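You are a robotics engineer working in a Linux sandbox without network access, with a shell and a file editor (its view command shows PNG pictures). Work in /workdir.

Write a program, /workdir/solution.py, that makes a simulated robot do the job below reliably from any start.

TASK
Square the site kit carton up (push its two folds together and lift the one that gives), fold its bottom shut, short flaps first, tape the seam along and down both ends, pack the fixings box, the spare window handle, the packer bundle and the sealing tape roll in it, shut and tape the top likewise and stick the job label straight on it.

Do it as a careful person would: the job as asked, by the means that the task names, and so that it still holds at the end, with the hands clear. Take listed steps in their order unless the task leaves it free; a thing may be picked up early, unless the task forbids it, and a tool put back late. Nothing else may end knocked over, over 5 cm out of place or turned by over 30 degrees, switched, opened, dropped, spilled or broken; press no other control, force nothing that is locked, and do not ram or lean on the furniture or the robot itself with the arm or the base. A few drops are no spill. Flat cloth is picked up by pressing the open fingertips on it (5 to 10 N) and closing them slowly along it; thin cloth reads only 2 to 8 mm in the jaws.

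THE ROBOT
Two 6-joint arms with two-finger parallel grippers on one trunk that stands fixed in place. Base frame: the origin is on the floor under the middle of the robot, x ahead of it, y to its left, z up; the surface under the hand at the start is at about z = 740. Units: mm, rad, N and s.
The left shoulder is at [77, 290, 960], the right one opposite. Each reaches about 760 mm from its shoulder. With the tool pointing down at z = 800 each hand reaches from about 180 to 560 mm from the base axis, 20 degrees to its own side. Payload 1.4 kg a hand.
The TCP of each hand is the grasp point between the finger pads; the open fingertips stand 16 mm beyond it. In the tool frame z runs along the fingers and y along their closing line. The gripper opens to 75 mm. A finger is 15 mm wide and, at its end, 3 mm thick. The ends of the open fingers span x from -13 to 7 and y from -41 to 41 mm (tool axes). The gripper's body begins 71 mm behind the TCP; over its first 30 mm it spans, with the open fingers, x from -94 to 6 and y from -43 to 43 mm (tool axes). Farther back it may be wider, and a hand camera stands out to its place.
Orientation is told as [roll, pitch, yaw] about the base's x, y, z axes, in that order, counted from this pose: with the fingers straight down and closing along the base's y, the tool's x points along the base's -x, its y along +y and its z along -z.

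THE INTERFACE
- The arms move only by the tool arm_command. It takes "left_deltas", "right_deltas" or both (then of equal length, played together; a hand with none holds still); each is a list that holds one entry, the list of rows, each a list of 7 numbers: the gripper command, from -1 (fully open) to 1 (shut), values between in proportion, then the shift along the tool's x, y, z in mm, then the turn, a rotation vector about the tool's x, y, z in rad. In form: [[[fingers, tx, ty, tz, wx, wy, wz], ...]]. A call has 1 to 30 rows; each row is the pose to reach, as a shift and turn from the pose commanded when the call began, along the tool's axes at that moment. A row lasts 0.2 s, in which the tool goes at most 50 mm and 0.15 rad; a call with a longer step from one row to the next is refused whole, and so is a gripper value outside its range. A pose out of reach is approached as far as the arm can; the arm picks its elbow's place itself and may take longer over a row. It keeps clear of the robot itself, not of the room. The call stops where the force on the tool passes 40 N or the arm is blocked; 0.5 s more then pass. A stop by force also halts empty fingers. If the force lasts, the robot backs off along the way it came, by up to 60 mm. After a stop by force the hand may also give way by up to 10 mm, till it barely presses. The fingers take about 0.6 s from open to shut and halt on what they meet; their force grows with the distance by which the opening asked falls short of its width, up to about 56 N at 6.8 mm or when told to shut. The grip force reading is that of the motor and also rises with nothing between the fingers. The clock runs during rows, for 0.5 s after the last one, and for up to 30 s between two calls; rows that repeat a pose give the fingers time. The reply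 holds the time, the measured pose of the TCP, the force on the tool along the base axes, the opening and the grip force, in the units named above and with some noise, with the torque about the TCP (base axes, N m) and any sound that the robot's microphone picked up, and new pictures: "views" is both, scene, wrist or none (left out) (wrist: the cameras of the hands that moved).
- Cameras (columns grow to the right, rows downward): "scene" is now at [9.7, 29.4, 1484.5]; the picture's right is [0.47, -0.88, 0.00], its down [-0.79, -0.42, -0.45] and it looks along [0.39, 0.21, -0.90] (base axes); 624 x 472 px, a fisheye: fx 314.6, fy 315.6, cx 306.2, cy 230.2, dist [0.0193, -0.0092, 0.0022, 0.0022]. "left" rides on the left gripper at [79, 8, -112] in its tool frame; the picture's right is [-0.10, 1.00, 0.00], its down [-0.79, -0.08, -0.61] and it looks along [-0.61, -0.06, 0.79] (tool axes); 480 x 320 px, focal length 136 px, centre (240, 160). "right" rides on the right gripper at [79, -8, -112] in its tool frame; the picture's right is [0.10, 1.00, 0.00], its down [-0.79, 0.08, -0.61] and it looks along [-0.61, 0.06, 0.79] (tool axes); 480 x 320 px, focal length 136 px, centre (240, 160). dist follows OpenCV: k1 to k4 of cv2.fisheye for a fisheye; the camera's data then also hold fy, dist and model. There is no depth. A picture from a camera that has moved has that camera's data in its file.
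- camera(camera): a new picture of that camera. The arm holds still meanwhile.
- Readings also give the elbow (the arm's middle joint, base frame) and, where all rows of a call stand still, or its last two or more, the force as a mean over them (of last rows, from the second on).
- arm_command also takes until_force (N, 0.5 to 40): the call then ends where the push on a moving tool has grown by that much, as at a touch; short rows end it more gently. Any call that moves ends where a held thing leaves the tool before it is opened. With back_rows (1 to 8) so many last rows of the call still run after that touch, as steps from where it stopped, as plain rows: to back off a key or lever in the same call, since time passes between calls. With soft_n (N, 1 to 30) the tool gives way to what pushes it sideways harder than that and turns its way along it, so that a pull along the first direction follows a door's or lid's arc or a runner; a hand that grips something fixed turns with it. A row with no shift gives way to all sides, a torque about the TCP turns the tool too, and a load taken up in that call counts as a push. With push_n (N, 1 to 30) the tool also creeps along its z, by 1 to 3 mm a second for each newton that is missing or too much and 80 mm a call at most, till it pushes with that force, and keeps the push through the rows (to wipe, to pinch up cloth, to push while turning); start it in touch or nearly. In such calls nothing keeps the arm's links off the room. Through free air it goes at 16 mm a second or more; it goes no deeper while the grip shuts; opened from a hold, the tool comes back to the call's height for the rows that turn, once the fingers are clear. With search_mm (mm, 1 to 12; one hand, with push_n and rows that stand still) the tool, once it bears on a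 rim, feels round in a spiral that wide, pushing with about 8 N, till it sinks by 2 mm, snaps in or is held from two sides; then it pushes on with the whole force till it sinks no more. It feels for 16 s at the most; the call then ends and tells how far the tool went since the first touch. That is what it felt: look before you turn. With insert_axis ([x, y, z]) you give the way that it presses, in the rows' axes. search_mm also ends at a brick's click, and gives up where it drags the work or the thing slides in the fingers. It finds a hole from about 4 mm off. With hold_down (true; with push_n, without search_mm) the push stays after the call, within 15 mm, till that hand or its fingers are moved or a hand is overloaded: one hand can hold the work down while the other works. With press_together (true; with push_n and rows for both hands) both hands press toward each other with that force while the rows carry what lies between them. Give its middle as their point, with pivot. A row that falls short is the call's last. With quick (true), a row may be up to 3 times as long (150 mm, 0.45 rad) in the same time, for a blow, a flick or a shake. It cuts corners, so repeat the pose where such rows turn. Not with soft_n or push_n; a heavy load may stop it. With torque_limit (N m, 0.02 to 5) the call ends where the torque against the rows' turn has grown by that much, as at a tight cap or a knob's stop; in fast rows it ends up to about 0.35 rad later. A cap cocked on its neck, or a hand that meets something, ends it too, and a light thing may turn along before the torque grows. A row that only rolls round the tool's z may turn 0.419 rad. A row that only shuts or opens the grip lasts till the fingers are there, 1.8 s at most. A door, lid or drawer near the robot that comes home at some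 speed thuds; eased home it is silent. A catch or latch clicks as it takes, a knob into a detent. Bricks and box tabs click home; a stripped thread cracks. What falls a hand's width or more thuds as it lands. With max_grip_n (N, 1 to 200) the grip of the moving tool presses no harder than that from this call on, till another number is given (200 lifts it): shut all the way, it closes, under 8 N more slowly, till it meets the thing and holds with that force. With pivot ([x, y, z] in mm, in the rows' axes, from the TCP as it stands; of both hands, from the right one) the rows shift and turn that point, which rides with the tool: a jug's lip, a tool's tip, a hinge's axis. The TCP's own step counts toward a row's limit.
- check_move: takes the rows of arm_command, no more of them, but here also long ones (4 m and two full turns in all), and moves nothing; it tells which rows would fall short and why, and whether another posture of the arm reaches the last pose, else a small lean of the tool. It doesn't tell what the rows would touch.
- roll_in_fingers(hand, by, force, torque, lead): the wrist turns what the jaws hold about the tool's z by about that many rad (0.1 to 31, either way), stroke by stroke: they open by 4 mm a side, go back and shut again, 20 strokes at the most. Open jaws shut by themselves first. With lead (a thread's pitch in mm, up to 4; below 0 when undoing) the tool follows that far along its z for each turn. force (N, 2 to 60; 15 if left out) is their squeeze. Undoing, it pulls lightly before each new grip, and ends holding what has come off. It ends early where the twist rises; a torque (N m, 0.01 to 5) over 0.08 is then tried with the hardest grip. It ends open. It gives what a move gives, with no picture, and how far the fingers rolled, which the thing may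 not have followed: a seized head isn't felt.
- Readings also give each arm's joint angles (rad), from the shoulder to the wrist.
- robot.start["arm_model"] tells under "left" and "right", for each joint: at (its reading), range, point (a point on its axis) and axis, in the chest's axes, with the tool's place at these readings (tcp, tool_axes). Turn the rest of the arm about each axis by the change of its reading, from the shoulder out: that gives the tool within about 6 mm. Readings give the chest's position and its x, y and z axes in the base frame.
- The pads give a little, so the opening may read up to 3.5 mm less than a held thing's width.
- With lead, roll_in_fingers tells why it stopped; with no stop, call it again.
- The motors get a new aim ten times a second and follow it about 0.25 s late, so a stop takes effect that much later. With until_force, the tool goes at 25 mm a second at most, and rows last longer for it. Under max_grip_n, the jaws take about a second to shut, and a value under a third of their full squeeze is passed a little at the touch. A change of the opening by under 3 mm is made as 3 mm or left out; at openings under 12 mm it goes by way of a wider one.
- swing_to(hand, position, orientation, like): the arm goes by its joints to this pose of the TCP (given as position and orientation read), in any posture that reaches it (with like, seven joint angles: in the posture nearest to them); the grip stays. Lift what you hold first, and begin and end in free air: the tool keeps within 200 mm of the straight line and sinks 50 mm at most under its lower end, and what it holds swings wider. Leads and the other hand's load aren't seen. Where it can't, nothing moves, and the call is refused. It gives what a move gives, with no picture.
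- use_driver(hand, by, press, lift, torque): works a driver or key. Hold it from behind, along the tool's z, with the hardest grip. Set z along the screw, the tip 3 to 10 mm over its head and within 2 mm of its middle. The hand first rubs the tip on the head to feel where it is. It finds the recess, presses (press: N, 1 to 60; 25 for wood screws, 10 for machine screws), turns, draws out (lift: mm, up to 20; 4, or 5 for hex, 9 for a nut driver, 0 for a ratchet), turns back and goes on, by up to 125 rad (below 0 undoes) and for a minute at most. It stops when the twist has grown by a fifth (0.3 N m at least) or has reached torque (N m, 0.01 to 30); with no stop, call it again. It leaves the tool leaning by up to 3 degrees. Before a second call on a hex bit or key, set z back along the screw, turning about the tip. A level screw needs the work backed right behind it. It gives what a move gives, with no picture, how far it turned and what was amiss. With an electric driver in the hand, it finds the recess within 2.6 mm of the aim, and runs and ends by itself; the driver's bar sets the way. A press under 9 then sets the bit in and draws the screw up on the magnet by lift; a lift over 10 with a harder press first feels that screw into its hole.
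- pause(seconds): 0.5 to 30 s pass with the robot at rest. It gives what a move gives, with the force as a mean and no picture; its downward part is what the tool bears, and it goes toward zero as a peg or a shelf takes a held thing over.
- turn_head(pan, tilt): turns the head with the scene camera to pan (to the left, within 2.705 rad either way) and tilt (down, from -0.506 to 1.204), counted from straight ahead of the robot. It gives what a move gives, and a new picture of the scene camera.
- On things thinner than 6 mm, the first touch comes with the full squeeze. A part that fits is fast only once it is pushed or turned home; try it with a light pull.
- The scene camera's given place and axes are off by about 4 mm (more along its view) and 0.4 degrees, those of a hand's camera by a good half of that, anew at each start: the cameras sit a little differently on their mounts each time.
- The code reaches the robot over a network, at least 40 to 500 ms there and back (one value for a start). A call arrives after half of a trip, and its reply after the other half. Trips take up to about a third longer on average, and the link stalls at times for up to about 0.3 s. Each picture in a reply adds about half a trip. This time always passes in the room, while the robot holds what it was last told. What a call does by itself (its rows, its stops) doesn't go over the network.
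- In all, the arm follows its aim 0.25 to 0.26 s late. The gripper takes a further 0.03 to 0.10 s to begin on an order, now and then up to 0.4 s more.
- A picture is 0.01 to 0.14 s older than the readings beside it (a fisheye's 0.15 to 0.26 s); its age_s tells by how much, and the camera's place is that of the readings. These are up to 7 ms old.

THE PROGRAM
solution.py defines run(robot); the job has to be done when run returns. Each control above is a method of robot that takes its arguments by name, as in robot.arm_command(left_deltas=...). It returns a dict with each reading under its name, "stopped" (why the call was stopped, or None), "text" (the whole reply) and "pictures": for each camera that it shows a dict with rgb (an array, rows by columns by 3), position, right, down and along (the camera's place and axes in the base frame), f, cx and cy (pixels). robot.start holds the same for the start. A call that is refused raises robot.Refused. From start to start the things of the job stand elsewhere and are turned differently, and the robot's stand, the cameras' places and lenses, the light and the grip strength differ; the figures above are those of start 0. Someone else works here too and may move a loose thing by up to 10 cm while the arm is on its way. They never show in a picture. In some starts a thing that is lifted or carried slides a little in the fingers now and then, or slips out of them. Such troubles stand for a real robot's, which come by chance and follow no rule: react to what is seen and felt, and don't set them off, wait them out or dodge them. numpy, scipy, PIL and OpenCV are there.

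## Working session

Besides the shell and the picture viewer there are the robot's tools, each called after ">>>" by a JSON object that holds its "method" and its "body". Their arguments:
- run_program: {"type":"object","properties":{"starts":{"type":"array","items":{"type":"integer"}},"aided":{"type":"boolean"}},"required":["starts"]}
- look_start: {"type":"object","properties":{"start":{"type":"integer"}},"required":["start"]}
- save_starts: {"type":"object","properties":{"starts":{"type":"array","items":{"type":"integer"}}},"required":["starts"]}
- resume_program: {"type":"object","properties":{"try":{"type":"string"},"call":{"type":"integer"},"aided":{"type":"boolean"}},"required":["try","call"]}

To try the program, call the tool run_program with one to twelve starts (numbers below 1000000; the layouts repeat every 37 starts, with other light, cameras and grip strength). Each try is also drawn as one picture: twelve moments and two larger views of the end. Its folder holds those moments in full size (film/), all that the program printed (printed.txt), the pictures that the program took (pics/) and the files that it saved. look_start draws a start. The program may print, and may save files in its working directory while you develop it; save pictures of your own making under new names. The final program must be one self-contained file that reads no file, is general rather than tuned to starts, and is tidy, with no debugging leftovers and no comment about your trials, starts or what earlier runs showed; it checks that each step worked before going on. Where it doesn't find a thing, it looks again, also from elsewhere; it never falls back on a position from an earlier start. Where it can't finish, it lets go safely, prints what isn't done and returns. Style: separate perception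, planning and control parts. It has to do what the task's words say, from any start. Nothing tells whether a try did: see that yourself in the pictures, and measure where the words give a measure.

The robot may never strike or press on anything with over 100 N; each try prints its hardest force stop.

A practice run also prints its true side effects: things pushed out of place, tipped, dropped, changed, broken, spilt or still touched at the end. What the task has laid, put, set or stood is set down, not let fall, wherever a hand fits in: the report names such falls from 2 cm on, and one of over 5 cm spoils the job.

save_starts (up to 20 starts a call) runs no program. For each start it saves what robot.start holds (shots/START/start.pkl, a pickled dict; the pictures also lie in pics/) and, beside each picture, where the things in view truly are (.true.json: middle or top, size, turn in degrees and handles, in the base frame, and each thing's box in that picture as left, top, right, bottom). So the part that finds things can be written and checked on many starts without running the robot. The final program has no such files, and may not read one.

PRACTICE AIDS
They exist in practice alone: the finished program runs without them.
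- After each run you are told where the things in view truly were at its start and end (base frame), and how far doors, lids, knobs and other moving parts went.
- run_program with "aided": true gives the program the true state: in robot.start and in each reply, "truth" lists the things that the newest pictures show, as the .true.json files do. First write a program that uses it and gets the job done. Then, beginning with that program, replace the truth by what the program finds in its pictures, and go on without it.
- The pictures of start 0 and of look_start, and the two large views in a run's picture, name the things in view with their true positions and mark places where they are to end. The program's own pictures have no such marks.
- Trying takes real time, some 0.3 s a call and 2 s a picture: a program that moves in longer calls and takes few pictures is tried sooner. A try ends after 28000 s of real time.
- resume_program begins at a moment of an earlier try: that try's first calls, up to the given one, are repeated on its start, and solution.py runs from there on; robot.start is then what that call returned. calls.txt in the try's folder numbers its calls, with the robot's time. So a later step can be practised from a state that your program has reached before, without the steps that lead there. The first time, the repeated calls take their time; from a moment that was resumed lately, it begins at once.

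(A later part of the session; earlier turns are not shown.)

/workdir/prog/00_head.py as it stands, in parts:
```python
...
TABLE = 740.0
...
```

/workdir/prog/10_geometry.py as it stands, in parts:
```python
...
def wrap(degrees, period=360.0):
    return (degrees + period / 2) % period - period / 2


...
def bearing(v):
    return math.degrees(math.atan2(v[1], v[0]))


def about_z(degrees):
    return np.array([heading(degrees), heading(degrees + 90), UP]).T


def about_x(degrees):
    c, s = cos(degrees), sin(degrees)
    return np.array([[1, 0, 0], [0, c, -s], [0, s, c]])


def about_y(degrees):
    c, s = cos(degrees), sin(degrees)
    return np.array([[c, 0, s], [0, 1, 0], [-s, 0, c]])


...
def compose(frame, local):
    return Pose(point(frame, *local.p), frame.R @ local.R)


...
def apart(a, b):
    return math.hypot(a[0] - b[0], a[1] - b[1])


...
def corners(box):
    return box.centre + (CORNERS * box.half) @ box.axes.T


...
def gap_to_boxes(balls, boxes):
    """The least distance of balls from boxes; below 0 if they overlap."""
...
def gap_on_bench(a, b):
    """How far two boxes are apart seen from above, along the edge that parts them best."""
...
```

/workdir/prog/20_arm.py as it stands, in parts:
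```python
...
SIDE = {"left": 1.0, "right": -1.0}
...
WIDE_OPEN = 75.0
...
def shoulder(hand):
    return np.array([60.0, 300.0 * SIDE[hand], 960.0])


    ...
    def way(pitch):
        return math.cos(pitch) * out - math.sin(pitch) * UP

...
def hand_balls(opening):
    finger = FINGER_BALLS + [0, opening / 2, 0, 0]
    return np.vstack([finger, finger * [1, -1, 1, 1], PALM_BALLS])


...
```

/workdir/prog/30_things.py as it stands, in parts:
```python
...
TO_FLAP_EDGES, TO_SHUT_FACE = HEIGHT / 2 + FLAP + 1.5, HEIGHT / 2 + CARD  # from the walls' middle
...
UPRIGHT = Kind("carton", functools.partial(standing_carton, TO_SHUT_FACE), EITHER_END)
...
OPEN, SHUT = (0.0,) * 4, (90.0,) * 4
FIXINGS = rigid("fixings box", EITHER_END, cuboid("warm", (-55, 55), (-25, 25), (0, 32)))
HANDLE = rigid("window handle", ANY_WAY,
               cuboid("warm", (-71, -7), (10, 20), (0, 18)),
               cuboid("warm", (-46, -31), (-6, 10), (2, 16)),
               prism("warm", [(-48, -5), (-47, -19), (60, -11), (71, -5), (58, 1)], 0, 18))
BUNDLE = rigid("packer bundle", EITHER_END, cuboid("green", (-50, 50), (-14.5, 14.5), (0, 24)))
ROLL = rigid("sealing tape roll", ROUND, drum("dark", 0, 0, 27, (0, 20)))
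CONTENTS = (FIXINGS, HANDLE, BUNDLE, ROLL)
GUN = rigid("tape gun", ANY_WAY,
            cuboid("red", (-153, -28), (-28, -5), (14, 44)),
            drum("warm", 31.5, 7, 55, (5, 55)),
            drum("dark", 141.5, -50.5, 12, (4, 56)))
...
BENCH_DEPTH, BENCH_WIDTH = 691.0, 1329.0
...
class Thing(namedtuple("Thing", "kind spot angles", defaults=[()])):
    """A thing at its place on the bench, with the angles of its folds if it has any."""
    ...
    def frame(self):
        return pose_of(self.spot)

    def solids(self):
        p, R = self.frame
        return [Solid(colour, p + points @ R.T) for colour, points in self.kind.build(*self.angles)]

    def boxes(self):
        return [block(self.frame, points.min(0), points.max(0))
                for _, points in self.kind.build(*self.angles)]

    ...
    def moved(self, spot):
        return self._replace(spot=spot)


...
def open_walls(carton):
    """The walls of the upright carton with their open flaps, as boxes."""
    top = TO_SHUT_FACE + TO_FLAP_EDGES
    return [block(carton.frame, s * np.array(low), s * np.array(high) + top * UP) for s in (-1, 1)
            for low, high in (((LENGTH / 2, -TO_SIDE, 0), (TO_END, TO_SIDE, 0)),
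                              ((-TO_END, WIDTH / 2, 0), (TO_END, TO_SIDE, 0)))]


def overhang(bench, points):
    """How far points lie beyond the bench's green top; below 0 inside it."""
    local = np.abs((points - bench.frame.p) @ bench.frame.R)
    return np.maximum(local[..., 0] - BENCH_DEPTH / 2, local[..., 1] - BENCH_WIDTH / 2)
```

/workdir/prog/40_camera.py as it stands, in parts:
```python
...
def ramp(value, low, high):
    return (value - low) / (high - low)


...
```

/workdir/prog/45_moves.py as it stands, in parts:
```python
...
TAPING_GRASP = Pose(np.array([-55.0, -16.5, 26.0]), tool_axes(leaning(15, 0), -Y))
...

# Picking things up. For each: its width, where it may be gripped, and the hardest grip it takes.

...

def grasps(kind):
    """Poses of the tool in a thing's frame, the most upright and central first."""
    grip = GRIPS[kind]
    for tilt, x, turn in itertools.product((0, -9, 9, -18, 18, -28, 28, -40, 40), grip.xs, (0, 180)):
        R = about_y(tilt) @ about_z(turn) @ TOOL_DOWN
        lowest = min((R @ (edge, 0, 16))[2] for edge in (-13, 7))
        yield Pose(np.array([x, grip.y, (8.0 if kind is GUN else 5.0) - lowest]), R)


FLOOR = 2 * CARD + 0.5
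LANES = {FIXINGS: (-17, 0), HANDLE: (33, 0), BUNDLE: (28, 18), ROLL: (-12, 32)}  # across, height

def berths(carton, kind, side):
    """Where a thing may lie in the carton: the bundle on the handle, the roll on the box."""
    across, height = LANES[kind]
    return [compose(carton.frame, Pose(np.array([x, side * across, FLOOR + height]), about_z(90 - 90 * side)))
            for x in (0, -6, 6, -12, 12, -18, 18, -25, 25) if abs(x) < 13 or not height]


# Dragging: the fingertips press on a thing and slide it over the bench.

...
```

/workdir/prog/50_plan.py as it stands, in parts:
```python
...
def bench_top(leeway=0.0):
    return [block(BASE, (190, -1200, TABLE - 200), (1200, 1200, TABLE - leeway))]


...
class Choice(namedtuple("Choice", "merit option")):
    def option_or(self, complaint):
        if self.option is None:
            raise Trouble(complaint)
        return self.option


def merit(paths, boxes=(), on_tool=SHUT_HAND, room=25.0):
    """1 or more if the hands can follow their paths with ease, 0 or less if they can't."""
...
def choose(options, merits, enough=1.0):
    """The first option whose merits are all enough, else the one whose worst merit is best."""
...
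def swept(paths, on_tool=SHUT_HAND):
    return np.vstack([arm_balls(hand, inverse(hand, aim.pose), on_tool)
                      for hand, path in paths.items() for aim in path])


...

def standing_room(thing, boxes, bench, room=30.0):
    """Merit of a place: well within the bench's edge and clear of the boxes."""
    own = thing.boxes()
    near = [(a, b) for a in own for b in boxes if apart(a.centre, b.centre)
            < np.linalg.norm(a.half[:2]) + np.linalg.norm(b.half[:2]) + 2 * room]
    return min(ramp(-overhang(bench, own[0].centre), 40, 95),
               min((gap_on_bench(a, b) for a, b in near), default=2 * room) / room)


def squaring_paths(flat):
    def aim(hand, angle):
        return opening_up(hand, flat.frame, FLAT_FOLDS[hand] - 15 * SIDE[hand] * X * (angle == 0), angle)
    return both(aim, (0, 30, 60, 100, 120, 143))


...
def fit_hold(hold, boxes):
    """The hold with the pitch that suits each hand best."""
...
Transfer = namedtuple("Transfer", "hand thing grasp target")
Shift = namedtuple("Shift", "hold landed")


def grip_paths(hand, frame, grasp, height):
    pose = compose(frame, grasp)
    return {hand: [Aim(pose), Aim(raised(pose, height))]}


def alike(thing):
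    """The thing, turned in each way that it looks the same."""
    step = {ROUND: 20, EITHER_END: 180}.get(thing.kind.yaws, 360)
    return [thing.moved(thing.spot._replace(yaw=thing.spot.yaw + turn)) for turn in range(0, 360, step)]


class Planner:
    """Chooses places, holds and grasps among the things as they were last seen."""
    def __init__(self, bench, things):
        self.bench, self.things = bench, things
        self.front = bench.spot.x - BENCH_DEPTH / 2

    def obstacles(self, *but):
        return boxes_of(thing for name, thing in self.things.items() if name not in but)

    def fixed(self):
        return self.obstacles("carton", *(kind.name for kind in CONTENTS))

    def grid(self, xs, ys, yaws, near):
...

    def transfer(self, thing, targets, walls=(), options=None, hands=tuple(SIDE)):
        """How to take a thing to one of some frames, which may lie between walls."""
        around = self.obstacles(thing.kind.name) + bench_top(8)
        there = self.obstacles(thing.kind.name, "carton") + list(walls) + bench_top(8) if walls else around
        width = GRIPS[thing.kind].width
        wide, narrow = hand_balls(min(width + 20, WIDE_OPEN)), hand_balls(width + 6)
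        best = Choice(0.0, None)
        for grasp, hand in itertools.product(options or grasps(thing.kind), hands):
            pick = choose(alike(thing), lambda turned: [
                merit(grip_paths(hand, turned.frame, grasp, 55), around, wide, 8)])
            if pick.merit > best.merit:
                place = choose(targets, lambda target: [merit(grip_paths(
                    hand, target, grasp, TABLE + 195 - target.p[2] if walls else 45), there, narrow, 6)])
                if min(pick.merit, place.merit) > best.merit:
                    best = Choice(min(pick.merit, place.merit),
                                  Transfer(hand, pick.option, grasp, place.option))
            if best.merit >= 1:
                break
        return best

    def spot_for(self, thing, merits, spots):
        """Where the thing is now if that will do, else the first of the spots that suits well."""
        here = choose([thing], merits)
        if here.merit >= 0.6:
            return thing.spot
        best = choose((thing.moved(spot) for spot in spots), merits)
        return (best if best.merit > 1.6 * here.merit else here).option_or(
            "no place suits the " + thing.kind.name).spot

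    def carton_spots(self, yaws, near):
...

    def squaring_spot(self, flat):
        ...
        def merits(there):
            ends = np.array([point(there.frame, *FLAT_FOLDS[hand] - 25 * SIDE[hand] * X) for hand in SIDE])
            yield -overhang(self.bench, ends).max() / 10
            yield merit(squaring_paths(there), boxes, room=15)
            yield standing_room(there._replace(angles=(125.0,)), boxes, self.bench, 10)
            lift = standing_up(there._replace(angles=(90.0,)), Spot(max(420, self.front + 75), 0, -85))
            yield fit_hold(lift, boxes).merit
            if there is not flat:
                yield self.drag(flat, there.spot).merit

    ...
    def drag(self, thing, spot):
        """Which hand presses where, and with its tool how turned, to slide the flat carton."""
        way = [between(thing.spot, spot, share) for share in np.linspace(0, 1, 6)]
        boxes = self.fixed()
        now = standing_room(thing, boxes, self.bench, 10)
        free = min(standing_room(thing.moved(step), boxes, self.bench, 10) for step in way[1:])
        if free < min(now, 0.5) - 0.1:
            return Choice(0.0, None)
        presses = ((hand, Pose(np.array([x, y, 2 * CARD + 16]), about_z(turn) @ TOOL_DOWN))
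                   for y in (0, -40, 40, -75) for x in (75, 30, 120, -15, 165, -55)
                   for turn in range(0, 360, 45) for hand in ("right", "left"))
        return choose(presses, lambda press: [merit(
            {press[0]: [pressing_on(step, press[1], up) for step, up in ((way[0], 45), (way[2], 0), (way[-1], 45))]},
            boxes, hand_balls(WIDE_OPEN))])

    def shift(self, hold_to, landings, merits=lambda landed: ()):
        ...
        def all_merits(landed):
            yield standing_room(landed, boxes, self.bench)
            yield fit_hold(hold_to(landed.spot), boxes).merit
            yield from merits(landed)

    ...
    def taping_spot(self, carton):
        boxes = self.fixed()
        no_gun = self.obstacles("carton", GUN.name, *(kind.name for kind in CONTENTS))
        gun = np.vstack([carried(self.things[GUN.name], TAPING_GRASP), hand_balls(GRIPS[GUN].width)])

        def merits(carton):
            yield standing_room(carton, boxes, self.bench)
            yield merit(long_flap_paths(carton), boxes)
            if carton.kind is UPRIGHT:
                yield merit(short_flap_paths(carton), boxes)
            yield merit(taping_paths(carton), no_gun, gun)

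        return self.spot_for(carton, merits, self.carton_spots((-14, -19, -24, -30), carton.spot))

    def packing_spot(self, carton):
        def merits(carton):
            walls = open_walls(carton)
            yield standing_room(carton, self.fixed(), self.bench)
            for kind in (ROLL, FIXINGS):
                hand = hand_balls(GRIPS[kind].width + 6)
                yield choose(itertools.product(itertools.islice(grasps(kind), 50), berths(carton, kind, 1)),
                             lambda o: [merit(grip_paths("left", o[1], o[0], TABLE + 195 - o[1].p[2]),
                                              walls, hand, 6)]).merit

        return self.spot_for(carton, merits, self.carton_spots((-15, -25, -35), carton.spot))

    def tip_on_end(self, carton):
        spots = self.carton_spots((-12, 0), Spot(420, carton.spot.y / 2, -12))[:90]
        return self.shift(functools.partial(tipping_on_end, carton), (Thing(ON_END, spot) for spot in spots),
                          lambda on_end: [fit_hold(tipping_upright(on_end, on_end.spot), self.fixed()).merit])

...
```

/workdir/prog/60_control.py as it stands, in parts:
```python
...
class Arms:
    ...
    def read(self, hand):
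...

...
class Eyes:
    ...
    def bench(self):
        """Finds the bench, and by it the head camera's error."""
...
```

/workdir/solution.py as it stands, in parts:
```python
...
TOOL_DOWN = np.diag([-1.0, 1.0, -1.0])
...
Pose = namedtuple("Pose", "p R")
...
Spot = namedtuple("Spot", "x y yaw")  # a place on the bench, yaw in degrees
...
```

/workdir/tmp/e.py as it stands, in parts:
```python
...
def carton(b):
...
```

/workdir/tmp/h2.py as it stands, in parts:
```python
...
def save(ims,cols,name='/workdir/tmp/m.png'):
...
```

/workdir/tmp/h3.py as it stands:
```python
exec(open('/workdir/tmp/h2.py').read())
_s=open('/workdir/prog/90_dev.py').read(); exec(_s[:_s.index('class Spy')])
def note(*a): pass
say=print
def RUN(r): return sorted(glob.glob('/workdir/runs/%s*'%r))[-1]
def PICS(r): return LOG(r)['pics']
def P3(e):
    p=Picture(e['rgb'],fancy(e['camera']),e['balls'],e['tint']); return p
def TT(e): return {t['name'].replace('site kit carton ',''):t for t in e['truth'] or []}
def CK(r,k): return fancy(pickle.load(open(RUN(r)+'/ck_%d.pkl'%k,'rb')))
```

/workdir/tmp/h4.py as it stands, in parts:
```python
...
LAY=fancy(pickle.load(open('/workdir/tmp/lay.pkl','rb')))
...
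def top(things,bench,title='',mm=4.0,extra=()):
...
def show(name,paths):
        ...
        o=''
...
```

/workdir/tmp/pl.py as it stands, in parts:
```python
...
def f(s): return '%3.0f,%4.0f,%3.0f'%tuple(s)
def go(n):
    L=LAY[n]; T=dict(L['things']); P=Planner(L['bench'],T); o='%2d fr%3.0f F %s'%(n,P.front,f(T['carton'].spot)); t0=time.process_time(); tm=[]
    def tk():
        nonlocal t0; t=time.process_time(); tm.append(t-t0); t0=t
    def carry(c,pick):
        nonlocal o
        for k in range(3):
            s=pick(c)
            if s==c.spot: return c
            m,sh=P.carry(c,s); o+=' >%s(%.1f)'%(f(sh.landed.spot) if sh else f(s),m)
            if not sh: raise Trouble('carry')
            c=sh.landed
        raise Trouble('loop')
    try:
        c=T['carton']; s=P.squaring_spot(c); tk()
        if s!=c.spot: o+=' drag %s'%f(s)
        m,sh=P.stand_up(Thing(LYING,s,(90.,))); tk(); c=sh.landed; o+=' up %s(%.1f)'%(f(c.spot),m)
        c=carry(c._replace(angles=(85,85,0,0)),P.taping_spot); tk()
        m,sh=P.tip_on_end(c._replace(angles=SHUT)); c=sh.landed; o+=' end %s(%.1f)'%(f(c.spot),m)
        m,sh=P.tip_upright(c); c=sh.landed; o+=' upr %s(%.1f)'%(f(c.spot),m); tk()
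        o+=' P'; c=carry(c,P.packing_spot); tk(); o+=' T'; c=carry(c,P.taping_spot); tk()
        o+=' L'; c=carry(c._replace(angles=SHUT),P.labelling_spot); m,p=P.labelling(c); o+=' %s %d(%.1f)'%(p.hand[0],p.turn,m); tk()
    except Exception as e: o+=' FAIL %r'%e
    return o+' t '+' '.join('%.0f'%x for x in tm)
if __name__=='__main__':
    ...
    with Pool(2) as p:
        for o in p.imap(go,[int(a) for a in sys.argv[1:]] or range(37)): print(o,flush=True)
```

```bash
cd /workdir; cat > tmp/a.py <<'E'
exec(open('/workdir/tmp/h4.py').read())
for yaw in (0,-20,-40):
  print('yaw',yaw)
  for x in (375,405,435,465):
    o=''
    for y in (-40,0,40,80,120,160):
        c=Thing(UPRIGHT,Spot(x,y,yaw),OPEN); w=open_walls(c); o+=' |'
        for kind in (FIXINGS,ROLL,BUNDLE,HANDLE):
            hb=hand_balls(GRIPS[kind].width+6)
            m,op=choose(itertools.product(list(grasps(kind)),berths(c,kind,1)+berths(c,kind,-1)),lambda o:[merit(grip_paths('left',o[1],o[0],TABLE+195-o[1].p[2]),w,hb,6)])
            o+=' %.1f/%2.0f'%(min(m,1),math.degrees(math.acos(-op[0].R[2,2]))) if op else '  -    '
    print(x,o)
c=Thing(UPRIGHT,Spot(420,40,-20),OPEN)
for g in list(grasps(ROLL))[::2]:
    p=grip_paths('left',berths(c,ROLL,1)[0],g,155); show('%.0f %.0f'%(math.degrees(math.asin(g.R[0,2])),gap_to_boxes(swept(p,hand_balls(60)),open_walls(c))),p)
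E
python3 tmp/a.py
```

```text
yaw 0
375  | 1.0/18 0.3/28 0.7/18 1.0/18 | 1.0/18 0.3/28 0.7/18 1.0/18 | 1.0/18 0.5/ 0 0.7/18 1.0/18 | 1.0/18 0.9/ 0 0.7/ 9 1.0/18 | 1.0/18 1.0/ 0 0.7/ 9 1.0/18 | 1.0/18 1.0/ 0 0.7/ 0 1.0/18
405  | 1.0/28 0.3/28 0.7/18 0.7/18 | 1.0/18 0.3/28 0.7/28 1.0/18 | 1.0/18 0.3/28 0.7/18 1.0/18 | 1.0/18 0.4/ 0 0.7/ 9 1.0/18 | 1.0/18 0.8/ 0 0.7/ 0 1.0/18 | 1.0/18 1.0/ 0 0.7/18 1.0/18
435  | 1.0/40 0.3/28 0.7/28 0.3/28 | 1.0/28 0.3/28 0.7/18 1.0/18 | 1.0/18 0.3/28 0.7/18 1.0/18 | 1.0/18 0.3/28 0.7/28 1.0/18 | 1.0/18 0.3/28 0.7/ 9 1.0/18 | 1.0/18 0.5/ 0 0.7/ 9 1.0/18
465  | 1.0/40 0.3/28 0.5/18  -     | 1.0/40 0.3/28 0.7/28 0.3/28 | 1.0/28 0.3/28 0.7/18 0.5/18 | 1.0/18 0.3/28 0.7/18 1.0/18 | 1.0/18 0.3/28 0.7/ 9 1.0/18 | 1.0/18 0.3/28 0.7/18 1.0/18
yaw -20
375  | 1.0/18 0.3/28 0.7/18 1.0/18 | 1.0/18 0.3/28 0.7/18 1.0/18 | 1.0/18 0.3/ 0 0.7/18 1.0/18 | 1.0/18 0.8/ 0 0.7/ 9 1.0/18 | 1.0/18 1.0/ 0 0.7/28 1.0/18 | 1.0/18 1.0/ 0 0.7/ 9 1.0/18
405  | 1.0/28 0.3/28 0.7/28 0.4/ 9 | 1.0/18 0.3/28 0.7/28 1.0/18 | 1.0/18 0.3/28 0.7/18 1.0/18 | 1.0/18 0.3/28 0.7/18 1.0/18 | 1.0/18 0.7/ 0 0.7/ 9 1.0/18 | 1.0/18 0.9/ 0 0.7/ 9 1.0/18
435  | 1.0/40 0.3/28 0.7/28 0.3/28 | 1.0/28 0.3/28 0.7/28 0.4/ 9 | 1.0/18 0.3/28 0.7/18 1.0/18 | 1.0/18 0.3/28 0.7/18 1.0/18 | 1.0/18 0.3/28 0.7/28 1.0/18 | 1.0/18 0.3/ 0 0.7/ 9 1.0/18
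465  | 1.0/40 0.3/28 0.5/18 0.3/28 | 1.0/40 0.3/28 0.7/28 0.3/28 | 1.0/28 0.3/28 0.7/28 0.4/ 9 | 1.0/18 0.3/28 0.7/28 1.0/18 | 1.0/18 0.3/28 0.7/28 1.0/18 | 1.0/18 0.3/28 0.7/ 9 1.0/18
yaw -40
375  | 1.0/18 0.3/28 0.7/28 1.0/18 | 1.0/18 0.3/28 0.7/18 1.0/18 | 1.0/18 0.3/28 0.7/28 1.0/18 | 1.0/18 0.7/ 0 0.7/ 9 1.0/18 | 1.0/18 1.0/ 0 0.7/ 9 1.0/18 | 1.0/18 1.0/ 0 0.7/ 9 1.0/18
405  | 1.0/28 0.3/28 0.7/28 0.4/ 9 | 1.0/18 0.3/28 0.7/18 1.0/18 | 1.0/18 0.3/28 0.7/ 9 1.0/18 | 1.0/18 0.3/28 0.7/ 9 1.0/18 | 1.0/18 0.7/ 0 0.7/ 9 1.0/18 | 1.0/18 0.9/ 0 0.7/ 9 1.0/18
435  | 1.0/40 0.3/28 0.5/18 0.3/28 | 1.0/28 0.3/28 0.7/28 0.4/ 9 | 1.0/18 0.3/28 0.7/18 1.0/18 | 1.0/18 0.3/28 0.7/18 1.0/18 | 1.0/18 0.3/28 0.7/ 9 1.0/18 | 1.0/18 0.5/ 0 0.7/ 9 1.0/18
465  | 1.0/40 0.3/28 0.5/18 0.3/28 | 1.0/40 0.3/28 0.7/28 0.4/ 9 | 1.0/28 0.3/28 0.7/28 0.4/ 9 | 1.0/18 0.3/28 0.7/18 0.7/18 | 1.0/18 0.3/28 0.7/18 1.0/18 | 1.0/18 0.3/28 0.7/ 9 1.0/18
0 5      l   43 -25/4+
9 -14    l   71  14/4+
-9 4     l    6/4+ -38/3-
18 -7    l   98  43
-18 5    l  -32/3- -51/3-
28 -7    l  124  71
-28 13   l  -49/3- -64/3-
40 -1    l   99 105
-40 19   l  -66/3- -76/3-
```

```bash
cd /workdir; python3 - <<'E'
s=open('prog/45_moves.py').read()
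a=s.index('LANES = {'); b=s.index('# Dragging')
s=s[:a]+'''BERTHS = {FIXINGS: ((22, 16), -18, 0),  # places along the carton, place across it, height
          HANDLE: ((0, -6, 6, -12, 12, -18, 18, -25, 25), 33, 0),
          BUNDLE: ((-12, -22, 0, 12), 26, 18),
          ROLL: ((32, 40, 48, 22, 12, 0), -10, 32)}


def berths(carton, kind, side):
    """Where a thing may lie in the carton: the bundle on the handle, the roll on the box."""
    xs, across, height = BERTHS[kind]
    return [compose(carton.frame, Pose(np.array([x, side * across, FLOOR + height]), about_z(90 - 90 * side)))
            for x in xs]


'''+s[b:]
open('prog/45_moves.py','w').write(s)
E
sed -i '/^c=Thing/,$d; s/for yaw in (0,-20,-40)/for yaw in (-20,)/; s/(-40,0,40,80,120,160)/(-80,-40,0,40,80,120)/' tmp/a.py; python3 tmp/a.py
```

```text
yaw -20
375  | 1.0/28 1.0/28 0.7/28 0.3/28 | 1.0/28 1.0/28 0.9/18 1.0/18 | 1.0/28 1.0/28 1.0/ 9 1.0/18 | 1.0/28 1.0/ 9 1.0/ 9 1.0/18 | 1.0/28 1.0/ 9 1.0/ 9 1.0/18 | 1.0/28 1.0/ 9 1.0/ 0 1.0/18
405  | 1.0/40  -     0.5/28 0.3/28 | 1.0/28 1.0/28 0.7/28 0.4/ 9 | 1.0/28 1.0/28 0.9/18 1.0/18 | 1.0/28 1.0/28 1.0/ 9 1.0/18 | 1.0/28 1.0/ 9 1.0/ 9 1.0/18 | 1.0/28 1.0/ 9 1.0/ 9 1.0/18
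435  | 1.0/40  -     0.3/28 0.3/28 | 1.0/40 0.1/28 0.7/28 0.3/28 | 1.0/28 1.0/28 0.7/28 0.4/ 9 | 1.0/28 1.0/28 0.9/18 1.0/18 | 1.0/28 1.0/28 0.9/18 1.0/18 | 1.0/28 1.0/ 9 1.0/ 9 1.0/18
465  | 0.2/28  -     0.3/28  -     | 1.0/40  -     0.3/28 0.3/28 | 1.0/40 0.5/28 0.7/28 0.3/28 | 1.0/28 1.0/28 0.7/28 0.4/ 9 | 1.0/28 1.0/28 0.9/18 1.0/18 | 1.0/28 1.0/28 0.9/18 1.0/18
```

```bash
cd /workdir; python3 - <<'E'
s=open('prog/50_plan.py').read()
a=s.index('    def packing_spot'); b=s.index('    def tip_on_end')
s=s[:a]+'''    def packing_spot(self, carton):
        def merits(carton):
            yield standing_room(carton, self.fixed(), self.bench)
            yield from packing_merits(carton)

        return self.spot_for(carton, merits, self.carton_spots((-20,), carton.spot))

'''+s[b:]
s=s.replace('''def alike(thing):''','''def packing_merits(carton):
    for kind in (HANDLE, ROLL, BUNDLE):
        hand, walls = hand_balls(GRIPS[kind].width + 6), open_walls(carton)
        yield choose(itertools.product(grasps(kind), berths(carton, kind, 1)), lambda way: [
            merit(grip_paths("left", way[1], way[0], TABLE + 195 - way[1].p[2]), walls, hand, 5)]).merit


def alike(thing):''')
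open('prog/50_plan.py','w').write(s)
E
cat > tmp/a.py <<'E'
exec(open('/workdir/tmp/h4.py').read())
def go(n):
    L=LAY[n]; T=dict(L['things']); P=Planner(L['bench'],T); fr=P.front
    c=T['carton']=Thing(UPRIGHT,Spot(*((405,0) if fr<300 else (420,40) if fr<340 else (450,80)),-20),OPEN); o='%2d %3.0f'%(n,fr); bad=0
    for k in CONTENTS:
        t=T[k.name]; around=P.obstacles(k.name,'carton',*[j.name for j in CONTENTS if CONTENTS.index(j)<CONTENTS.index(k)])+bench_top(8); w=hand_balls(min(75,GRIPS[k].width+20))
        m,op=choose(itertools.product(grasps(k),alike(t)),lambda o:[merit(grip_paths('left',o[1].frame,o[0],55),around,w,8)])
        Q=Planner(L['bench'],{a:b for a,b in T.items() if a!='carton' and not (b.kind in CONTENTS and CONTENTS.index(b.kind)<CONTENTS.index(k))})
        m2=Q.transfer(t,berths(c,k,1)+berths(c,k,-1),open_walls(c),hands=('left',)).merit
        d=t.frame.p-shoulder('left'); g=min(gap_on_bench(a,b) for a in t.boxes() for b in c.boxes()[:1])
        o+=' | %3.0f,%4.0f r%3.0f a%3.0f g%3.0f %.1f %.1f'%(*t.spot[:2],math.hypot(*d[:2]),wrap(t.spot.yaw-bearing(d),180),g,min(m,1),min(m2,1)); bad|=m2<0.6
    return o
from multiprocessing import Pool
with Pool(2) as p:
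    for o in p.imap(go,range(37)): print(o)
E
OMP_NUM_THREADS=1 OPENBLAS_NUM_THREADS=1 timeout 560 python3 tmp/a.py
```

```text
 0 259 | 465, 310 r405 a 85 g174 1.0 1.0 | 479,  86 r470 a-45 g-40 1.0 1.0 | 347,  34 r391 a 35 g-89 1.0 0.9 | 350, 180 r314 a-28 g 35 1.0 1.0
 1 207 | 315,  66 r346 a 72 g-61 1.0 1.0 | 502, 311 r442 a 82 g173 1.0 1.0 | 262, 224 r216 a-85 g 80 1.0 0.9 | 438, 157 r404 a-11 g 49 1.0 1.0
 2 258 | 452,  -3 r495 a-46 g-115 1.0 1.0 | 436, 196 r390 a 70 g 47 1.0 1.0 | 585,-119 r672 a 66 g 52 0.0 0.0 | 341, -33 r436 a -1 g-62 1.0 1.0
 3 313 | 391, 160 r359 a 50 g-33 1.0 1.0 | 500, 365 r445 a 60 g184 1.0 1.0 | 597, 163 r554 a-12 g 84 1.0 0.3 | 398, 319 r339 a 75 g148 1.0 1.0
 4 257 | 346,  26 r396 a 63 g-108 1.0 1.0 | 453, 103 r440 a-71 g-39 1.0 1.0 | 586, 239 r530 a -6 g188 1.0 0.7 | 355, 289 r295 a  3 g149 1.0 1.0
 5 222 | 411, -39 r488 a  5 g-85 1.0 1.0 | 551,-175 r683 a-38 g 49 0.0 0.0 | 267,  79 r303 a-37 g  8 1.0 0.9 | 445,  69 r449 a-31 g-38 1.0 1.0
 6 308 | 438, 247 r382 a  3 g 84 1.0 1.0 | 557,  12 r574 a 53 g-41 1.0 0.0 | 428,  18 r464 a-34 g-109 1.0 0.9 | 490, 125 r464 a-48 g-12 1.0 1.0
 7 314 | 517,  21 r536 a 79 g-60 1.0 0.8 | 383, 291 r323 a  1 g128 1.0 0.3 | 511, 169 r470 a-24 g 42 1.0 0.9 | 375,  68 r391 a 36 g-96 1.0 1.0
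 8 265 | 414, -73 r514 a 43 g-52 1.0 1.0 | 456,  63 r462 a-56 g-75 1.0 0.4 | 599,  84 r580 a-88 g 26 0.0 0.0 | 367,  81 r377 a 35 g-49 1.0 1.0
 9 263 | 407,  90 r406 a-69 g-52 1.0 1.0 | 600, -23 r629 a 31 g  4 0.0 0.0 | 315, 175 r284 a-81 g 14 1.0 0.9 | 403, 255 r346 a-71 g123 1.0 1.0
10 313 | 413,  76 r418 a -6 g-88 1.0 1.0 | 538, 229 r483 a 73 g 69 1.0 1.0 | 565,  47 r565 a 34 g-31 1.0 0.3 | 409, 235 r355 a-43 g 64 1.0 1.0
11 363 | 587, -21 r617 a-24 g-10 1.0 0.2 | 540, 174 r496 a-69 g-32 1.0 0.9 | 417, -29 r485 a-74 g-16 1.0 0.9 | 417, 115 r402 a 58 g-95 1.0 1.0
12 265 | 353, -49 r456 a 71 g-70 1.0 1.0 | 605, 141 r568 a-38 g 96 1.0 0.3 | 340,  84 r354 a-69 g-41 1.0 0.9 | 458, 164 r421 a 74 g 61 1.0 1.0
13 367 | 555, 131 r523 a 22 g-39 1.0 1.0 | 620, 258 r562 a 85 g 74 0.0 0.0 | 521, 229 r466 a-16 g 67 1.0 0.9 | 451, 398 r403 a 88 g184 1.0 1.0
14 209 | 288,  57 r333 a 32 g-41 1.0 1.0 | 444, 104 r431 a 76 g-30 1.0 0.4 | 366, 273 r307 a 43 g115 1.0 0.9 | 319, 155 r297 a-83 g 10 1.0 1.0
15 367 | 602, -21 r630 a -3 g  4 1.0 0.0 | 582, 172 r537 a-68 g-14 1.0 0.0 | 460,  80 r457 a 33 g-109 1.0 0.9 | 412, 233 r358 a-43 g 15 1.0 1.0
16 264 | 353, -41 r450 a-29 g-82 1.0 1.0 | 483, 122 r459 a-80 g-10 1.0 1.0 | 363,  88 r370 a-70 g-61 1.0 0.9 | 363, 216 r314 a 43 g 72 1.0 1.0
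17 368 | 422, 214 r372 a-77 g-22 1.0 1.0 | 576, 226 r522 a 41 g 52 1.0 1.0 | 744,  19 r739 a -4 g132 0.0 0.0 | 611,  73 r596 a 22 g  6 1.0 0.0
18 259 | 430,  22 r463 a 26 g-83 1.0 1.0 | 491, 172 r450 a 86 g 42 1.0 1.0 | 329,  70 r354 a-58 g-42 1.0 0.9 | 330, 231 r279 a-68 g 90 1.0 1.0
19 212 | 320,  32 r373 a-33 g-72 1.0 1.0 | 341, 286 r281 a-59 g107 1.0 1.0 | 444, 168 r406 a-71 g 41 1.0 0.9 | 317, 154 r296 a-28 g 12 1.0 1.0
20 218 | 305,  65 r339 a 48 g-58 1.0 0.9 | 461, 121 r439 a-54 g-16 1.0 0.7 | 321, 136 r308 a 24 g  8 1.0 0.9 | 362, 244 r307 a-74 g101 1.0 1.0
21 215 | 413, 132 r390 a -5 g 14 1.0 1.0 | 474, 340 r416 a 23 g211 1.0 0.4 | 292, 140 r282 a-72 g 23 1.0 0.9 | 282, 343 r226 a-11 g204 1.0 1.0
22 309 | 371, -84 r494 a 46 g 16 1.0 0.2 | 510,   2 r540 a 23 g-89 1.0 0.3 | 537, 137 r504 a 60 g  2 1.0 0.9 | 367,  29 r409 a 78 g-87 1.0 1.0
23 260 | 346,  15 r404 a  5 g-111 1.0 1.0 | 506,  10 r532 a-65 g-48 1.0 0.9 | 319, 144 r302 a-87 g  6 1.0 0.9 | 459, 134 r432 a  4 g 39 1.0 1.0
24 267 | 340,  43 r380 a 45 g-95 1.0 0.9 | 470,  42 r484 a-33 g-78 1.0 1.0 | 404, 283 r344 a -1 g161 1.0 0.9 | 388, 173 r352 a-12 g 46 1.0 1.0
25 260 | 394, -49 r483 a-29 g-88 1.0 0.9 | 614, 134 r578 a 21 g 82 0.0 0.0 | 505,  -9 r542 a 68 g-58 1.0 0.3 | 490, 152 r455 a-86 g 64 1.0 1.0
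26 212 | 439, 176 r399 a 12 g 61 1.0 1.0 | 550,-176 r683 a 62 g 60 0.0 0.0 | 347,  26 r397 a 53 g-101 1.0 0.9 | 256, 152 r246 a 10 g 53 1.0 1.0
27 258 | 316,-111 r484 a 79 g  1 1.0 1.0 | 496, -62 r567 a-36 g-49 1.0 0.2 | 561,  93 r542 a  3 g 47 1.0 0.3 | 442, 109 r427 a-81 g  9 1.0 1.0
28 261 | 412, -11 r470 a 54 g-121 1.0 1.0 | 592, 187 r544 a 40 g113 1.0 0.2 | 449, 184 r406 a 85 g 59 1.0 0.9 | 348,  73 r367 a-55 g-63 1.0 1.0
29 268 | 479, -46 r543 a-89 g-70 0.0 0.0 | 545, 111 r521 a-64 g  1 1.0 0.3 | 376, 198 r332 a-37 g 57 1.0 0.9 | 390,  93 r390 a-85 g-26 1.0 1.0
30 311 | 410,  75 r416 a 27 g-87 1.0 1.0 | 502, 243 r446 a  0 g122 1.0 0.4 | 427, 175 r388 a 16 g 22 1.0 0.9 | 541, 153 r503 a 60 g 33 1.0 1.0
31 220 | 296,  50 r344 a 86 g-43 1.0 1.0 | 411,  22 r448 a-67 g-118 1.0 0.4 | 372, 254 r315 a-29 g121 1.0 0.9 | 491, 151 r456 a 19 g 58 1.0 1.0
32 315 | 368, -93 r499 a -4 g 12 1.0 1.0 | 569,  83 r553 a-66 g -4 1.0 0.2 | 676,-120 r745 a 35 g130 0.0 0.0 | 419, 154 r388 a 22 g -6 1.0 1.0
33 365 | 430, -50 r509 a 42 g  9 1.0 1.0 | 541,  88 r526 a 18 g-59 1.0 0.0 | 571, 175 r526 a-17 g 31 1.0 0.7 | 414,  70 r422 a 33 g-91 1.0 1.0
34 317 | 439, -43 r511 a 38 g-46 1.0 1.0 | 494, 321 r435 a-33 g179 1.0 0.4 | 487,  90 r475 a -8 g-34 1.0 0.7 | 602, 201 r551 a 10 g101 1.0 1.0
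35 210 | 257, -43 r396 a-71 g-32 1.0 0.4 | 475,   5 r509 a-66 g-76 1.0 1.0 | 390,  11 r439 a-34 g-123 1.0 0.9 | 311, 131 r303 a 20 g-10 1.0 1.0
36 315 | 395, 102 r389 a 29 g-70 1.0 1.0 | 598, 130 r564 a-86 g 11 0.0 0.0 | 472, 272 r413 a-74 g107 1.0 0.9 | 393, 210 r345 a 77 g 42 1.0 1.0
```

```bash
cd /workdir; cat > tmp/a.py <<'E'
exec(open('/workdir/tmp/h4.py').read())
le={n:LAY[n]['bench'].spot.y+BENCH_WIDTH/2 for n in range(37)}
print(' '.join('%d:%d/%d'%(n,le[n],LAY[n]['bench'].spot.x-BENCH_DEPTH/2) for n in sorted(le,key=le.get)))
ims=[top(LAY[n]['things'].values(),LAY[n]['bench'],str(n),5.0,[Thing(UPRIGHT,Spot(max(410,LAY[n]['bench'].spot.x-260),-30,-22),OPEN)])[10:-5] for n in sorted(le,key=le.get)[:9]+[13,17,21]]
save(ims,4)
E
python3 tmp/a.py
```

```text
27:312/257 22:312/308 8:314/264 32:316/314 11:359/362 26:360/212 25:361/260 2:362/258 12:363/265 33:363/364 29:364/267 5:365/221 28:365/260 31:366/219 35:370/209 23:373/259 9:409/262 7:410/314 24:414/266 14:416/208 34:416/317 15:417/366 6:418/308 16:419/264 18:419/259 20:454/218 4:460/257 0:466/259 19:467/212 17:468/368 10:470/312 30:473/310 3:504/313 1:517/207 21:521/214 36:523/314 13:527/366
```

View /workdir/tmp/m.png

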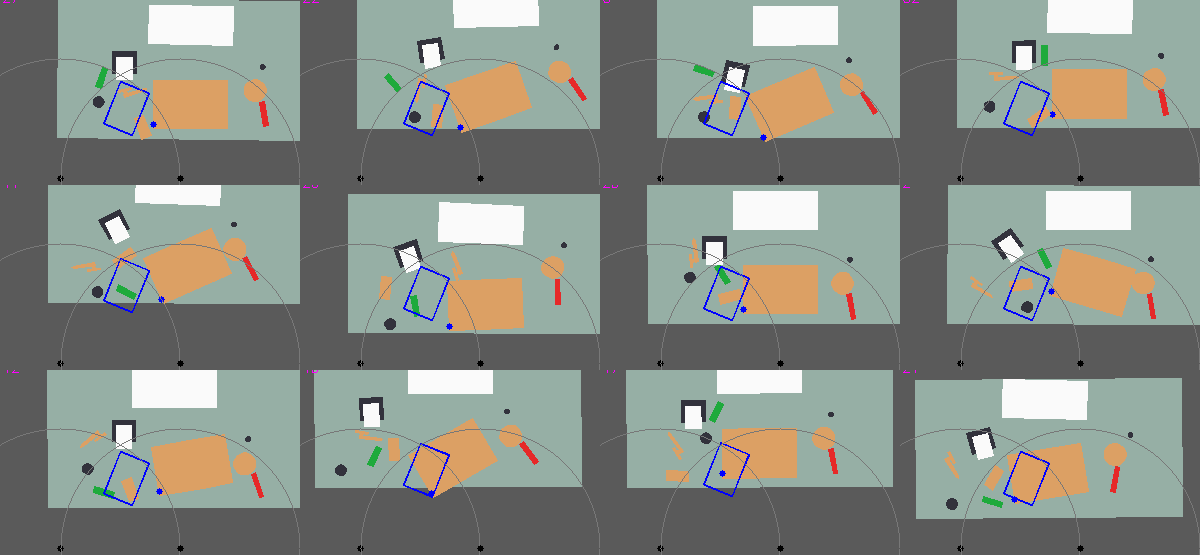

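```bash
cd /workdir; python3 - <<'E'
s=open('prog/45_moves.py').read()
a=s.index('def grasps(kind)'); b=s.index('FLOOR = ')
s=s[:a]+'''@functools.cache
def grasps(name, loose=False):
    """Poses of the tool in a thing's frame, the most upright and central first. Loose ones
    reach farther, but the thing may shift as the jaws close."""
    kind = next(kind for kind in GRIPS if kind.name == name)
    grip, found = GRIPS[kind], []
    tilts = (0, -15, 15, -30, 30, -45, 45, -60, 60) if loose else (0, -9, 9, -18, 18, -28, 28, -40, 40)
    leans = (0, -grip.lean / 2, grip.lean / 2, -grip.lean, grip.lean) if loose and grip.lean else (0,)
    for tilt, lean in sorted(itertools.product(tilts, leans), key=lambda pair: abs(pair[0]) + 3 * abs(pair[1])):
        for x, turn in itertools.product(grip.xs, (0, 180)):
            R = about_x(lean) @ about_y(tilt) @ about_z(turn) @ TOOL_DOWN
            lowest = min((R @ (edge, side * grip.width / 2, 16))[2] for edge in (-13, 7) for side in (-1, 1))
            found.append(Pose(np.array([x, grip.y, grip.above - lowest]), R))
    return found


'''+s[b:]
a=s.index('# Picking things up'); b=s.index('@functools.cache')
s=s[:a]+'''# Picking things up. For each: its width, where it may be gripped, how far the fingertips stay
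# above its base, how far the jaws may lean, the hardest grip that it takes, and its weight.

Grip = namedtuple("Grip", "width xs y above lean force weight")
GRIPS = {FIXINGS: Grip(50.0, (0, -18, 18, -36, 36), 0.0, 7.0, 16.0, 20.0, 1.5),
         HANDLE: Grip(13.0, (18,), -8.0, 3.0, 24.0, 45.0, 1.5),
         BUNDLE: Grip(29.0, (0, -18, 18, -34, 34), 0.0, 5.0, 24.0, 25.0, 0.6),
         ROLL: Grip(54.0, (0,), 0.0, 4.0, 0.0, 18.0, 0.4),
         GUN: Grip(23.0, (-62,), -16.5, 8.0, 0.0, 200.0, 5.3)}


'''+s[b:]
s=s.replace('''@functools.cache
def grasps(name, loose=False):''','''@functools.cache
def grasps(kind, loose=False):''').replace('''    kind = next(kind for kind in GRIPS if kind.name == name)
''','')
open('prog/45_moves.py','w').write(s)

s=open('prog/50_plan.py').read()
s=s.replace('''    def fixed(self):
        return self.obstacles("carton", *(kind.name for kind in CONTENTS))
''','''    def around(self, *but):
        return self.obstacles(*but) + bench_top(8)
''')
s=s.replace('self.fixed()','self.around("carton")')
s=s.replace('''        boxes = self.around("carton")

        def merits(there):''','''        boxes = self.obstacles("carton")

        def merits(there):''').replace('''        boxes = self.around("carton")
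        now = ''','''        boxes = self.obstacles("carton")
        now = ''')
s=s.replace('yield fit_hold(lift, boxes).merit','yield fit_hold(lift, self.around("carton")).merit')
s=s.replace('''self.obstacles("carton", GUN.name, *(kind.name for kind in CONTENTS))''','''self.around("carton", GUN.name)''')
a=s.index('def standing_room'); b=s.index('def squaring_paths')
s=s[:a]+s[b:]
s=s.replace('standing_room(there._replace(angles=(125.0,)), boxes, self.bench, 10)','self.standing_room(there._replace(angles=(125.0,)), 10)')
s=s.replace('standing_room(thing, boxes, self.bench, 10)','self.standing_room(thing, 10)').replace('standing_room(thing.moved(step), boxes, self.bench, 10)','self.standing_room(thing.moved(step), 10)')
s=s.replace('standing_room(landed, boxes, self.bench)','self.standing_room(landed)').replace('standing_room(carton, boxes, self.bench)','self.standing_room(carton)')
s=s.replace('standing_room(carton, self.around("carton"), self.bench)','self.standing_room(carton)').replace('standing_room(carton, self.around("carton"), self.bench, 15)','self.standing_room(carton, 15)')
a=s.index('    def transfer('); b=s.index('    def spot_for')
s=s[:a]+'''    def standing_room(self, thing, room=30.0):
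        """Merit of a place: well within the bench's edge and clear of the other things."""
        own = thing.boxes()
        gaps = [gap_on_bench(a, b) for a in own for b in self.obstacles(thing.kind.name)
                if apart(a.centre, b.centre) < math.hypot(*a.half[:2]) + math.hypot(*b.half[:2]) + 2 * room]
        if thing.kind in CONTENTS:
            footing = 1 - overhang(self.bench, np.vstack([corners(box) for box in own])).max() / 10
        else:
            footing = ramp(-overhang(self.bench, np.mean([box.centre for box in own], axis=0)), 40, 95)
        return min(footing, min(gaps, default=2 * room) / room)

    def transfer(self, thing, targets, options, walls=None, hands=tuple(SIDE)):
        """How to take a thing, with one of some grasps, to one of some frames."""
        around = self.around(thing.kind.name)
        there = walls + self.around(thing.kind.name, "carton") if walls else around
        width = GRIPS[thing.kind].width
        wide, narrow = hand_balls(min(width + 20, WIDE_OPEN)), hand_balls(width + 6)
        best = Choice(0.0, None)
        for grasp, hand in itertools.product(options, hands):
            pick = choose(alike(thing), lambda turned: [
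                merit(grip_paths(hand, turned.frame, grasp, 45), around, wide, 8)])
            if pick.merit > best.merit:
                place = choose(targets, lambda target: [merit(grip_paths(
                    hand, target, grasp, OVER_FLAPS - target.p[2] if walls else 45), there, narrow, 5)])
                if min(pick.merit, place.merit) > best.merit:
                    best = Choice(min(pick.merit, place.merit),
                                  Transfer(hand, pick.option, grasp, place.option))
            if best.merit >= 0.85:
                break
        return best

    def parking(self, thing, spots, suits=lambda parked: True, count=60):
        """A transfer to one of the first few spots that are free and that suit."""
        free = (parked.frame for parked in map(thing.moved, spots)
                if self.standing_room(parked, 34) >= 1 and suits(parked))
        return self.transfer(thing, list(itertools.islice(free, count)), grasps(thing.kind, True))

    def facing_left_arm(self, thing, xs, ys):
        turns = (0,) if thing.kind is ROLL else (0, 180) if thing.kind is HANDLE else (0,)
        return [Spot(x, y, bearing((x, y, 0) - shoulder("left")) + turn + swerve)
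                for y in ys for x in xs for swerve in (0, -25, 25) for turn in turns]

    def store(self, thing):
        """Spots to the left of where the carton is worked on, the outermost first."""
        return [spot for spot in self.facing_left_arm(thing, range(int(self.front) + 20, 540, 15),
                                                      range(min(int(self.left) - 15, 400), 160, -15))
                if not self.in_the_way(thing.moved(spot), 8)]

    def in_the_way(self, thing, margin=0.0):
        nearest = min(solid.points[:, 1].min() for solid in thing.solids())
        return nearest < np.clip(self.left - 175, 135, 215) + margin

    def clearing(self):
        """The next transfer that makes room for the work, or None if there is no need of one."""
        strays = sorted((thing for thing in self.things.values() if thing.kind in CONTENTS and (
            self.in_the_way(thing) or apart(thing.spot, shoulder("left")) > 520)),
            key=lambda thing: apart(thing.spot, shoulder("left")))
        best = Choice(0.0, None)
        for thing in strays:
            best = max(best, self.parking(thing, self.store(thing)), key=lambda choice: choice.merit)
            if best.merit >= 0.5:
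                return best.option
        for thing in strays:
            if apart(thing.spot, shoulder("left")) > 480:
                spots = self.facing_left_arm(thing, range(int(self.front) + 20, 500, 20), range(140, -41, -20))
                best = max(best, self.parking(thing, spots, count=150), key=lambda choice: choice.merit)
        return best.option

    def packing(self, kind, sides):
        """The transfer of a thing into the carton, or else to where it can be taken better."""
        def into_carton(thing):
            return self.transfer(thing, targets, grasps(kind), open_walls(carton), ("left",))

        carton, thing = self.things["carton"], self.things[kind.name]
        targets = [berth for side in sides for berth in berths(carton, kind, side)]
        best = into_carton(thing)
        if best.merit < 0.35:
            spots = self.facing_left_arm(thing, range(int(self.front) + 30, 500, 30),
                                         range(min(int(self.left) - 25, 400), 120, -30))
            nearer = self.parking(thing, spots, lambda parked: into_carton(parked).merit > best.merit + 0.2, 4)
            best = nearer if nearer.option else best
        return best.option_or("no way is found to pack the " + kind.name)

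    def gun_to_hand(self, home):
        """A transfer that lays the gun so that it can be taken for taping."""
        def suits(gun):
            return merit(grip_paths("right", gun.frame, TAPING_GRASP, 60), self.around(GUN.name),
                         hand_balls(45), 10) >= 1

        spots = [Spot(x, y, bearing((x, y, 0) - shoulder("right")) + turn)
                 for x in range(int(self.front) + 50, 520, 25) for y in range(-700, -359, 25)
                 for turn in (75, 90, 105)]
        spots.sort(key=lambda spot: apart(spot, home) + spot.y)
        return self.parking(self.things[GUN.name], spots, suits, 25)

'''+s[b:]
s=s.replace('''        self.front = bench.spot.x - BENCH_DEPTH / 2
''','''        self.front, self.left = bench.spot.x - BENCH_DEPTH / 2, bench.spot.y + BENCH_WIDTH / 2
''').replace('TABLE + 195 - way','OVER_FLAPS - way').replace('''Shift = namedtuple("Shift", "hold landed")
''','''Shift = namedtuple("Shift", "hold landed")
OVER_FLAPS = TABLE + TO_SHUT_FACE + TO_FLAP_EDGES + 20
''').replace("turns = (0,) if thing.kind is ROLL else (0, 180) if thing.kind is HANDLE else (0,)","turns = (0, 180) if thing.kind is HANDLE else (0,)")
open('prog/50_plan.py','w').write(s)

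s=open('tmp/pl.py').read()
s=s.replace('''        c=T['carton']; s=P.squaring_spot(c); tk()
''','''        def do(tr):
            nonlocal o
            k=tr.thing.kind; o+=' %s%s'%(k.name[0],'R' if tr.hand=='right' and k is not GUN else '')+'(%.0f/%.0f)'%(math.degrees(math.acos(-tr.grasp.R[2,2])),abs(math.degrees(math.asin(tr.grasp.R[2,1]))))
            if tr.target.p[2]>TABLE+1: del T[k.name]
            else: T[k.name]=Thing(k,Spot(*tr.target.p[:2],bearing(tr.target.R[:,0])))
        for k in range(9):
            tr=P.clearing()
            if not tr: break
            do(tr)
        o+=''.join(' LEFT '+k.name for k in CONTENTS if P.in_the_way(T[k.name])); tk(); ims.append(top(T.values(),L['bench'],str(n),6.0))
        c=T['carton']; s=P.squaring_spot(c); tk()
''').replace('''P.taping_spot); tk()
        m,sh=P.tip_on''','''P.taping_spot); tk(); T['carton']=c; home=T[GUN.name].spot
        m,tr=P.gun_to_hand(home); do(tr); o+='%s(%.1f)'%(f(T[GUN.name].spot),m); tk()
        m,sh=P.tip_on''').replace('''tk(); o+=' T';''','''tk(); T['carton']=c
        for k in CONTENTS:
            for j in range(3):
                if k.name in T: do(P.packing(k,(1,-1)))
        tk(); o+=' T';''').replace("t0=time.process_time(); tm=[]","t0=time.process_time(); tm=[]; ims=[]").replace("for x in tm)","for x in tm),ims").replace("for o in p.imap","I=[]\n        for o,i in p.imap").replace("print(o,flush=True)","print(o,flush=True); I+=i\n        save(I,5)")
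open('tmp/pl.py','w').write(s)
E
OMP_NUM_THREADS=1 OPENBLAS_NUM_THREADS=1 timeout 560 python3 tmp/pl.py 27 22 8 32 11 26 25 13 17 36
```

```text
27 fr258 F 430,-275,-90 s(0/0) f(0/0) p(15/0) w(30/0) up 420, -40,-88(1.8) >405, -60,-54(1.0) >390, -80,-19(1.0) t(30/0)407,-675, 28(2.2) end 390,  40,-12(0.9) upr 390,  20,-20(1.3) P f(18/0) w(9/0) p(9/0) s(28/0) T >435,-120,-24(0.7) L l -45(1.2) t 2 0 0 1 0 1 0 0 6 0
22 fr309 F 444,-271,-71 s(0/0) f(0/0) p(0/0) w(15/0) drag 420,-200,-70 up 420, -40,-88(1.3) >420, -40,-54(1.3) >420, -40,-24(1.3) FAIL AttributeError("'NoneType' object has no attribute 'thing'") t 2 0 0 0
 8 fr265 F 401,-276,-67 s(0/0) w(0/0) f(0/0) p(24/24) LEFT packer bundle drag 380,-200,-70 up 375, -40,-75(0.6) >360,-100,-54(0.9) >375,-160,-30(0.9) FAIL AttributeError("'NoneType' object has no attribute 'thing'") t 2 1 1 3
32 fr315 F 483,-272,-90 s(0/0) f(0/0) w(15/0) pR(32/12) LEFT packer bundle drag 460,-200,-90 up 420, -60,-88(1.2) >420, -80,-54(1.2) >420, -80,-24(1.2) t(45/0)414,-675, 28(1.7) end 405,   0,-12(0.0) upr 420, -40,-20(1.1) P >390, -40,-20(0.6) f(28/0) w(9/0) p(18/0) s(28/0) T >435, -40,-19(1.3) L l -60(0.7) t 3 0 0 0 0 1 1 0 2 0
11 fr363 F 516,-266,-66 s(0/0) p(0/0) w(0/0) f(30/0) LEFT fixings box drag 500,-200,-90 up 465, -40,-88(1.1) >450, -80,-54(0.6) >435,-120,-19(0.6) FAIL AttributeError("'NoneType' object has no attribute 'thing'") t 2 0 1 5
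26 fr212 F 351,-251,-87 s(0/0) p(0/0) f(0/0) wR(45/0) up 405, -20,-75(1.0) >390, -60,-46(1.3) >390, -80,-19(1.5) t(30/0)412,-675, 28(2.0) end 360,  20,-12(1.1) upr 360,   0,-20(1.0) P f(9/0) w(9/0) p(9/0) s(9/0) T >420, -60,-24(0.8) L >435,-160,  0(2.4) l -15(1.4) t 2 0 0 1 0 1 0 0 5 3
25 fr260 F 430,-225,-90 s(0/0) f(0/0) p(0/0) w(32/12) up 420, -40,-88(1.9) >420, -60,-54(1.2) >420, -80,-24(1.2) t(0/0)435,-625, 34(2.0) end 390,  40,-12(1.0) upr 390,  40,-20(1.0) P f(9/0) w(9/0) p(9/0) s(9/0) T >435, -80,-24(1.0) L l -45(1.5) t 2 0 0 0 0 1 0 0 3 0
13 fr367 F 474, -98,-60 p(0/0) w(12/12) f(15/0) LEFT fixings box drag 460,-125,-100 up 465, -60,-88(1.1) >465, -60,-46(0.8) >450, -20,-24(0.8) t(30/0)516,-550, 46(1.3) end 495, -20,  0(0.9) upr 465, -20,-20(1.0) P >435,   0,-20(0.5) f(22/16) f(28/0) w(18/0) p(28/0) s(28/0) T L >465,  20,-25(1.1) l 0(1.0) t 3 0 0 3 0 0 2 3 1 0
17 fr368 F 536,-121,-89 f(0/0) w(30/0) s(30/0) LEFT packer bundle up 465, -40,-88(1.0) >450, -20,-54(0.8) >450, -20,-24(0.8) t(15/0)493,-575, 43(1.4) end 495, -20,-12(0.9) upr 465, -20,-20(1.0) P >465,  80,-20(1.1) f(18/0) w(18/0) FAIL Trouble('no way is found to pack the packer bundle') t 1 0 1 4 0 1 1
36 fr315 F 430, -73,-75 s(0/0) f(0/0) w(12/12) LEFT window handle drag 420,-125,-80 up 420, -60,-88(1.2) >405, -80,-54(0.9) >405, -80,-30(0.9) t(0/0)489,-550, 45(2.0) end 405,   0,-12(0.2) upr 420, -40,-20(1.1) P >405, -20,-20(0.9) f(18/0) w(18/0) p(18/0) s(28/0) T >420,-100,-30(1.2) L l 0(1.3) t 3 0 0 4 0 1 1 0 6 0
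```

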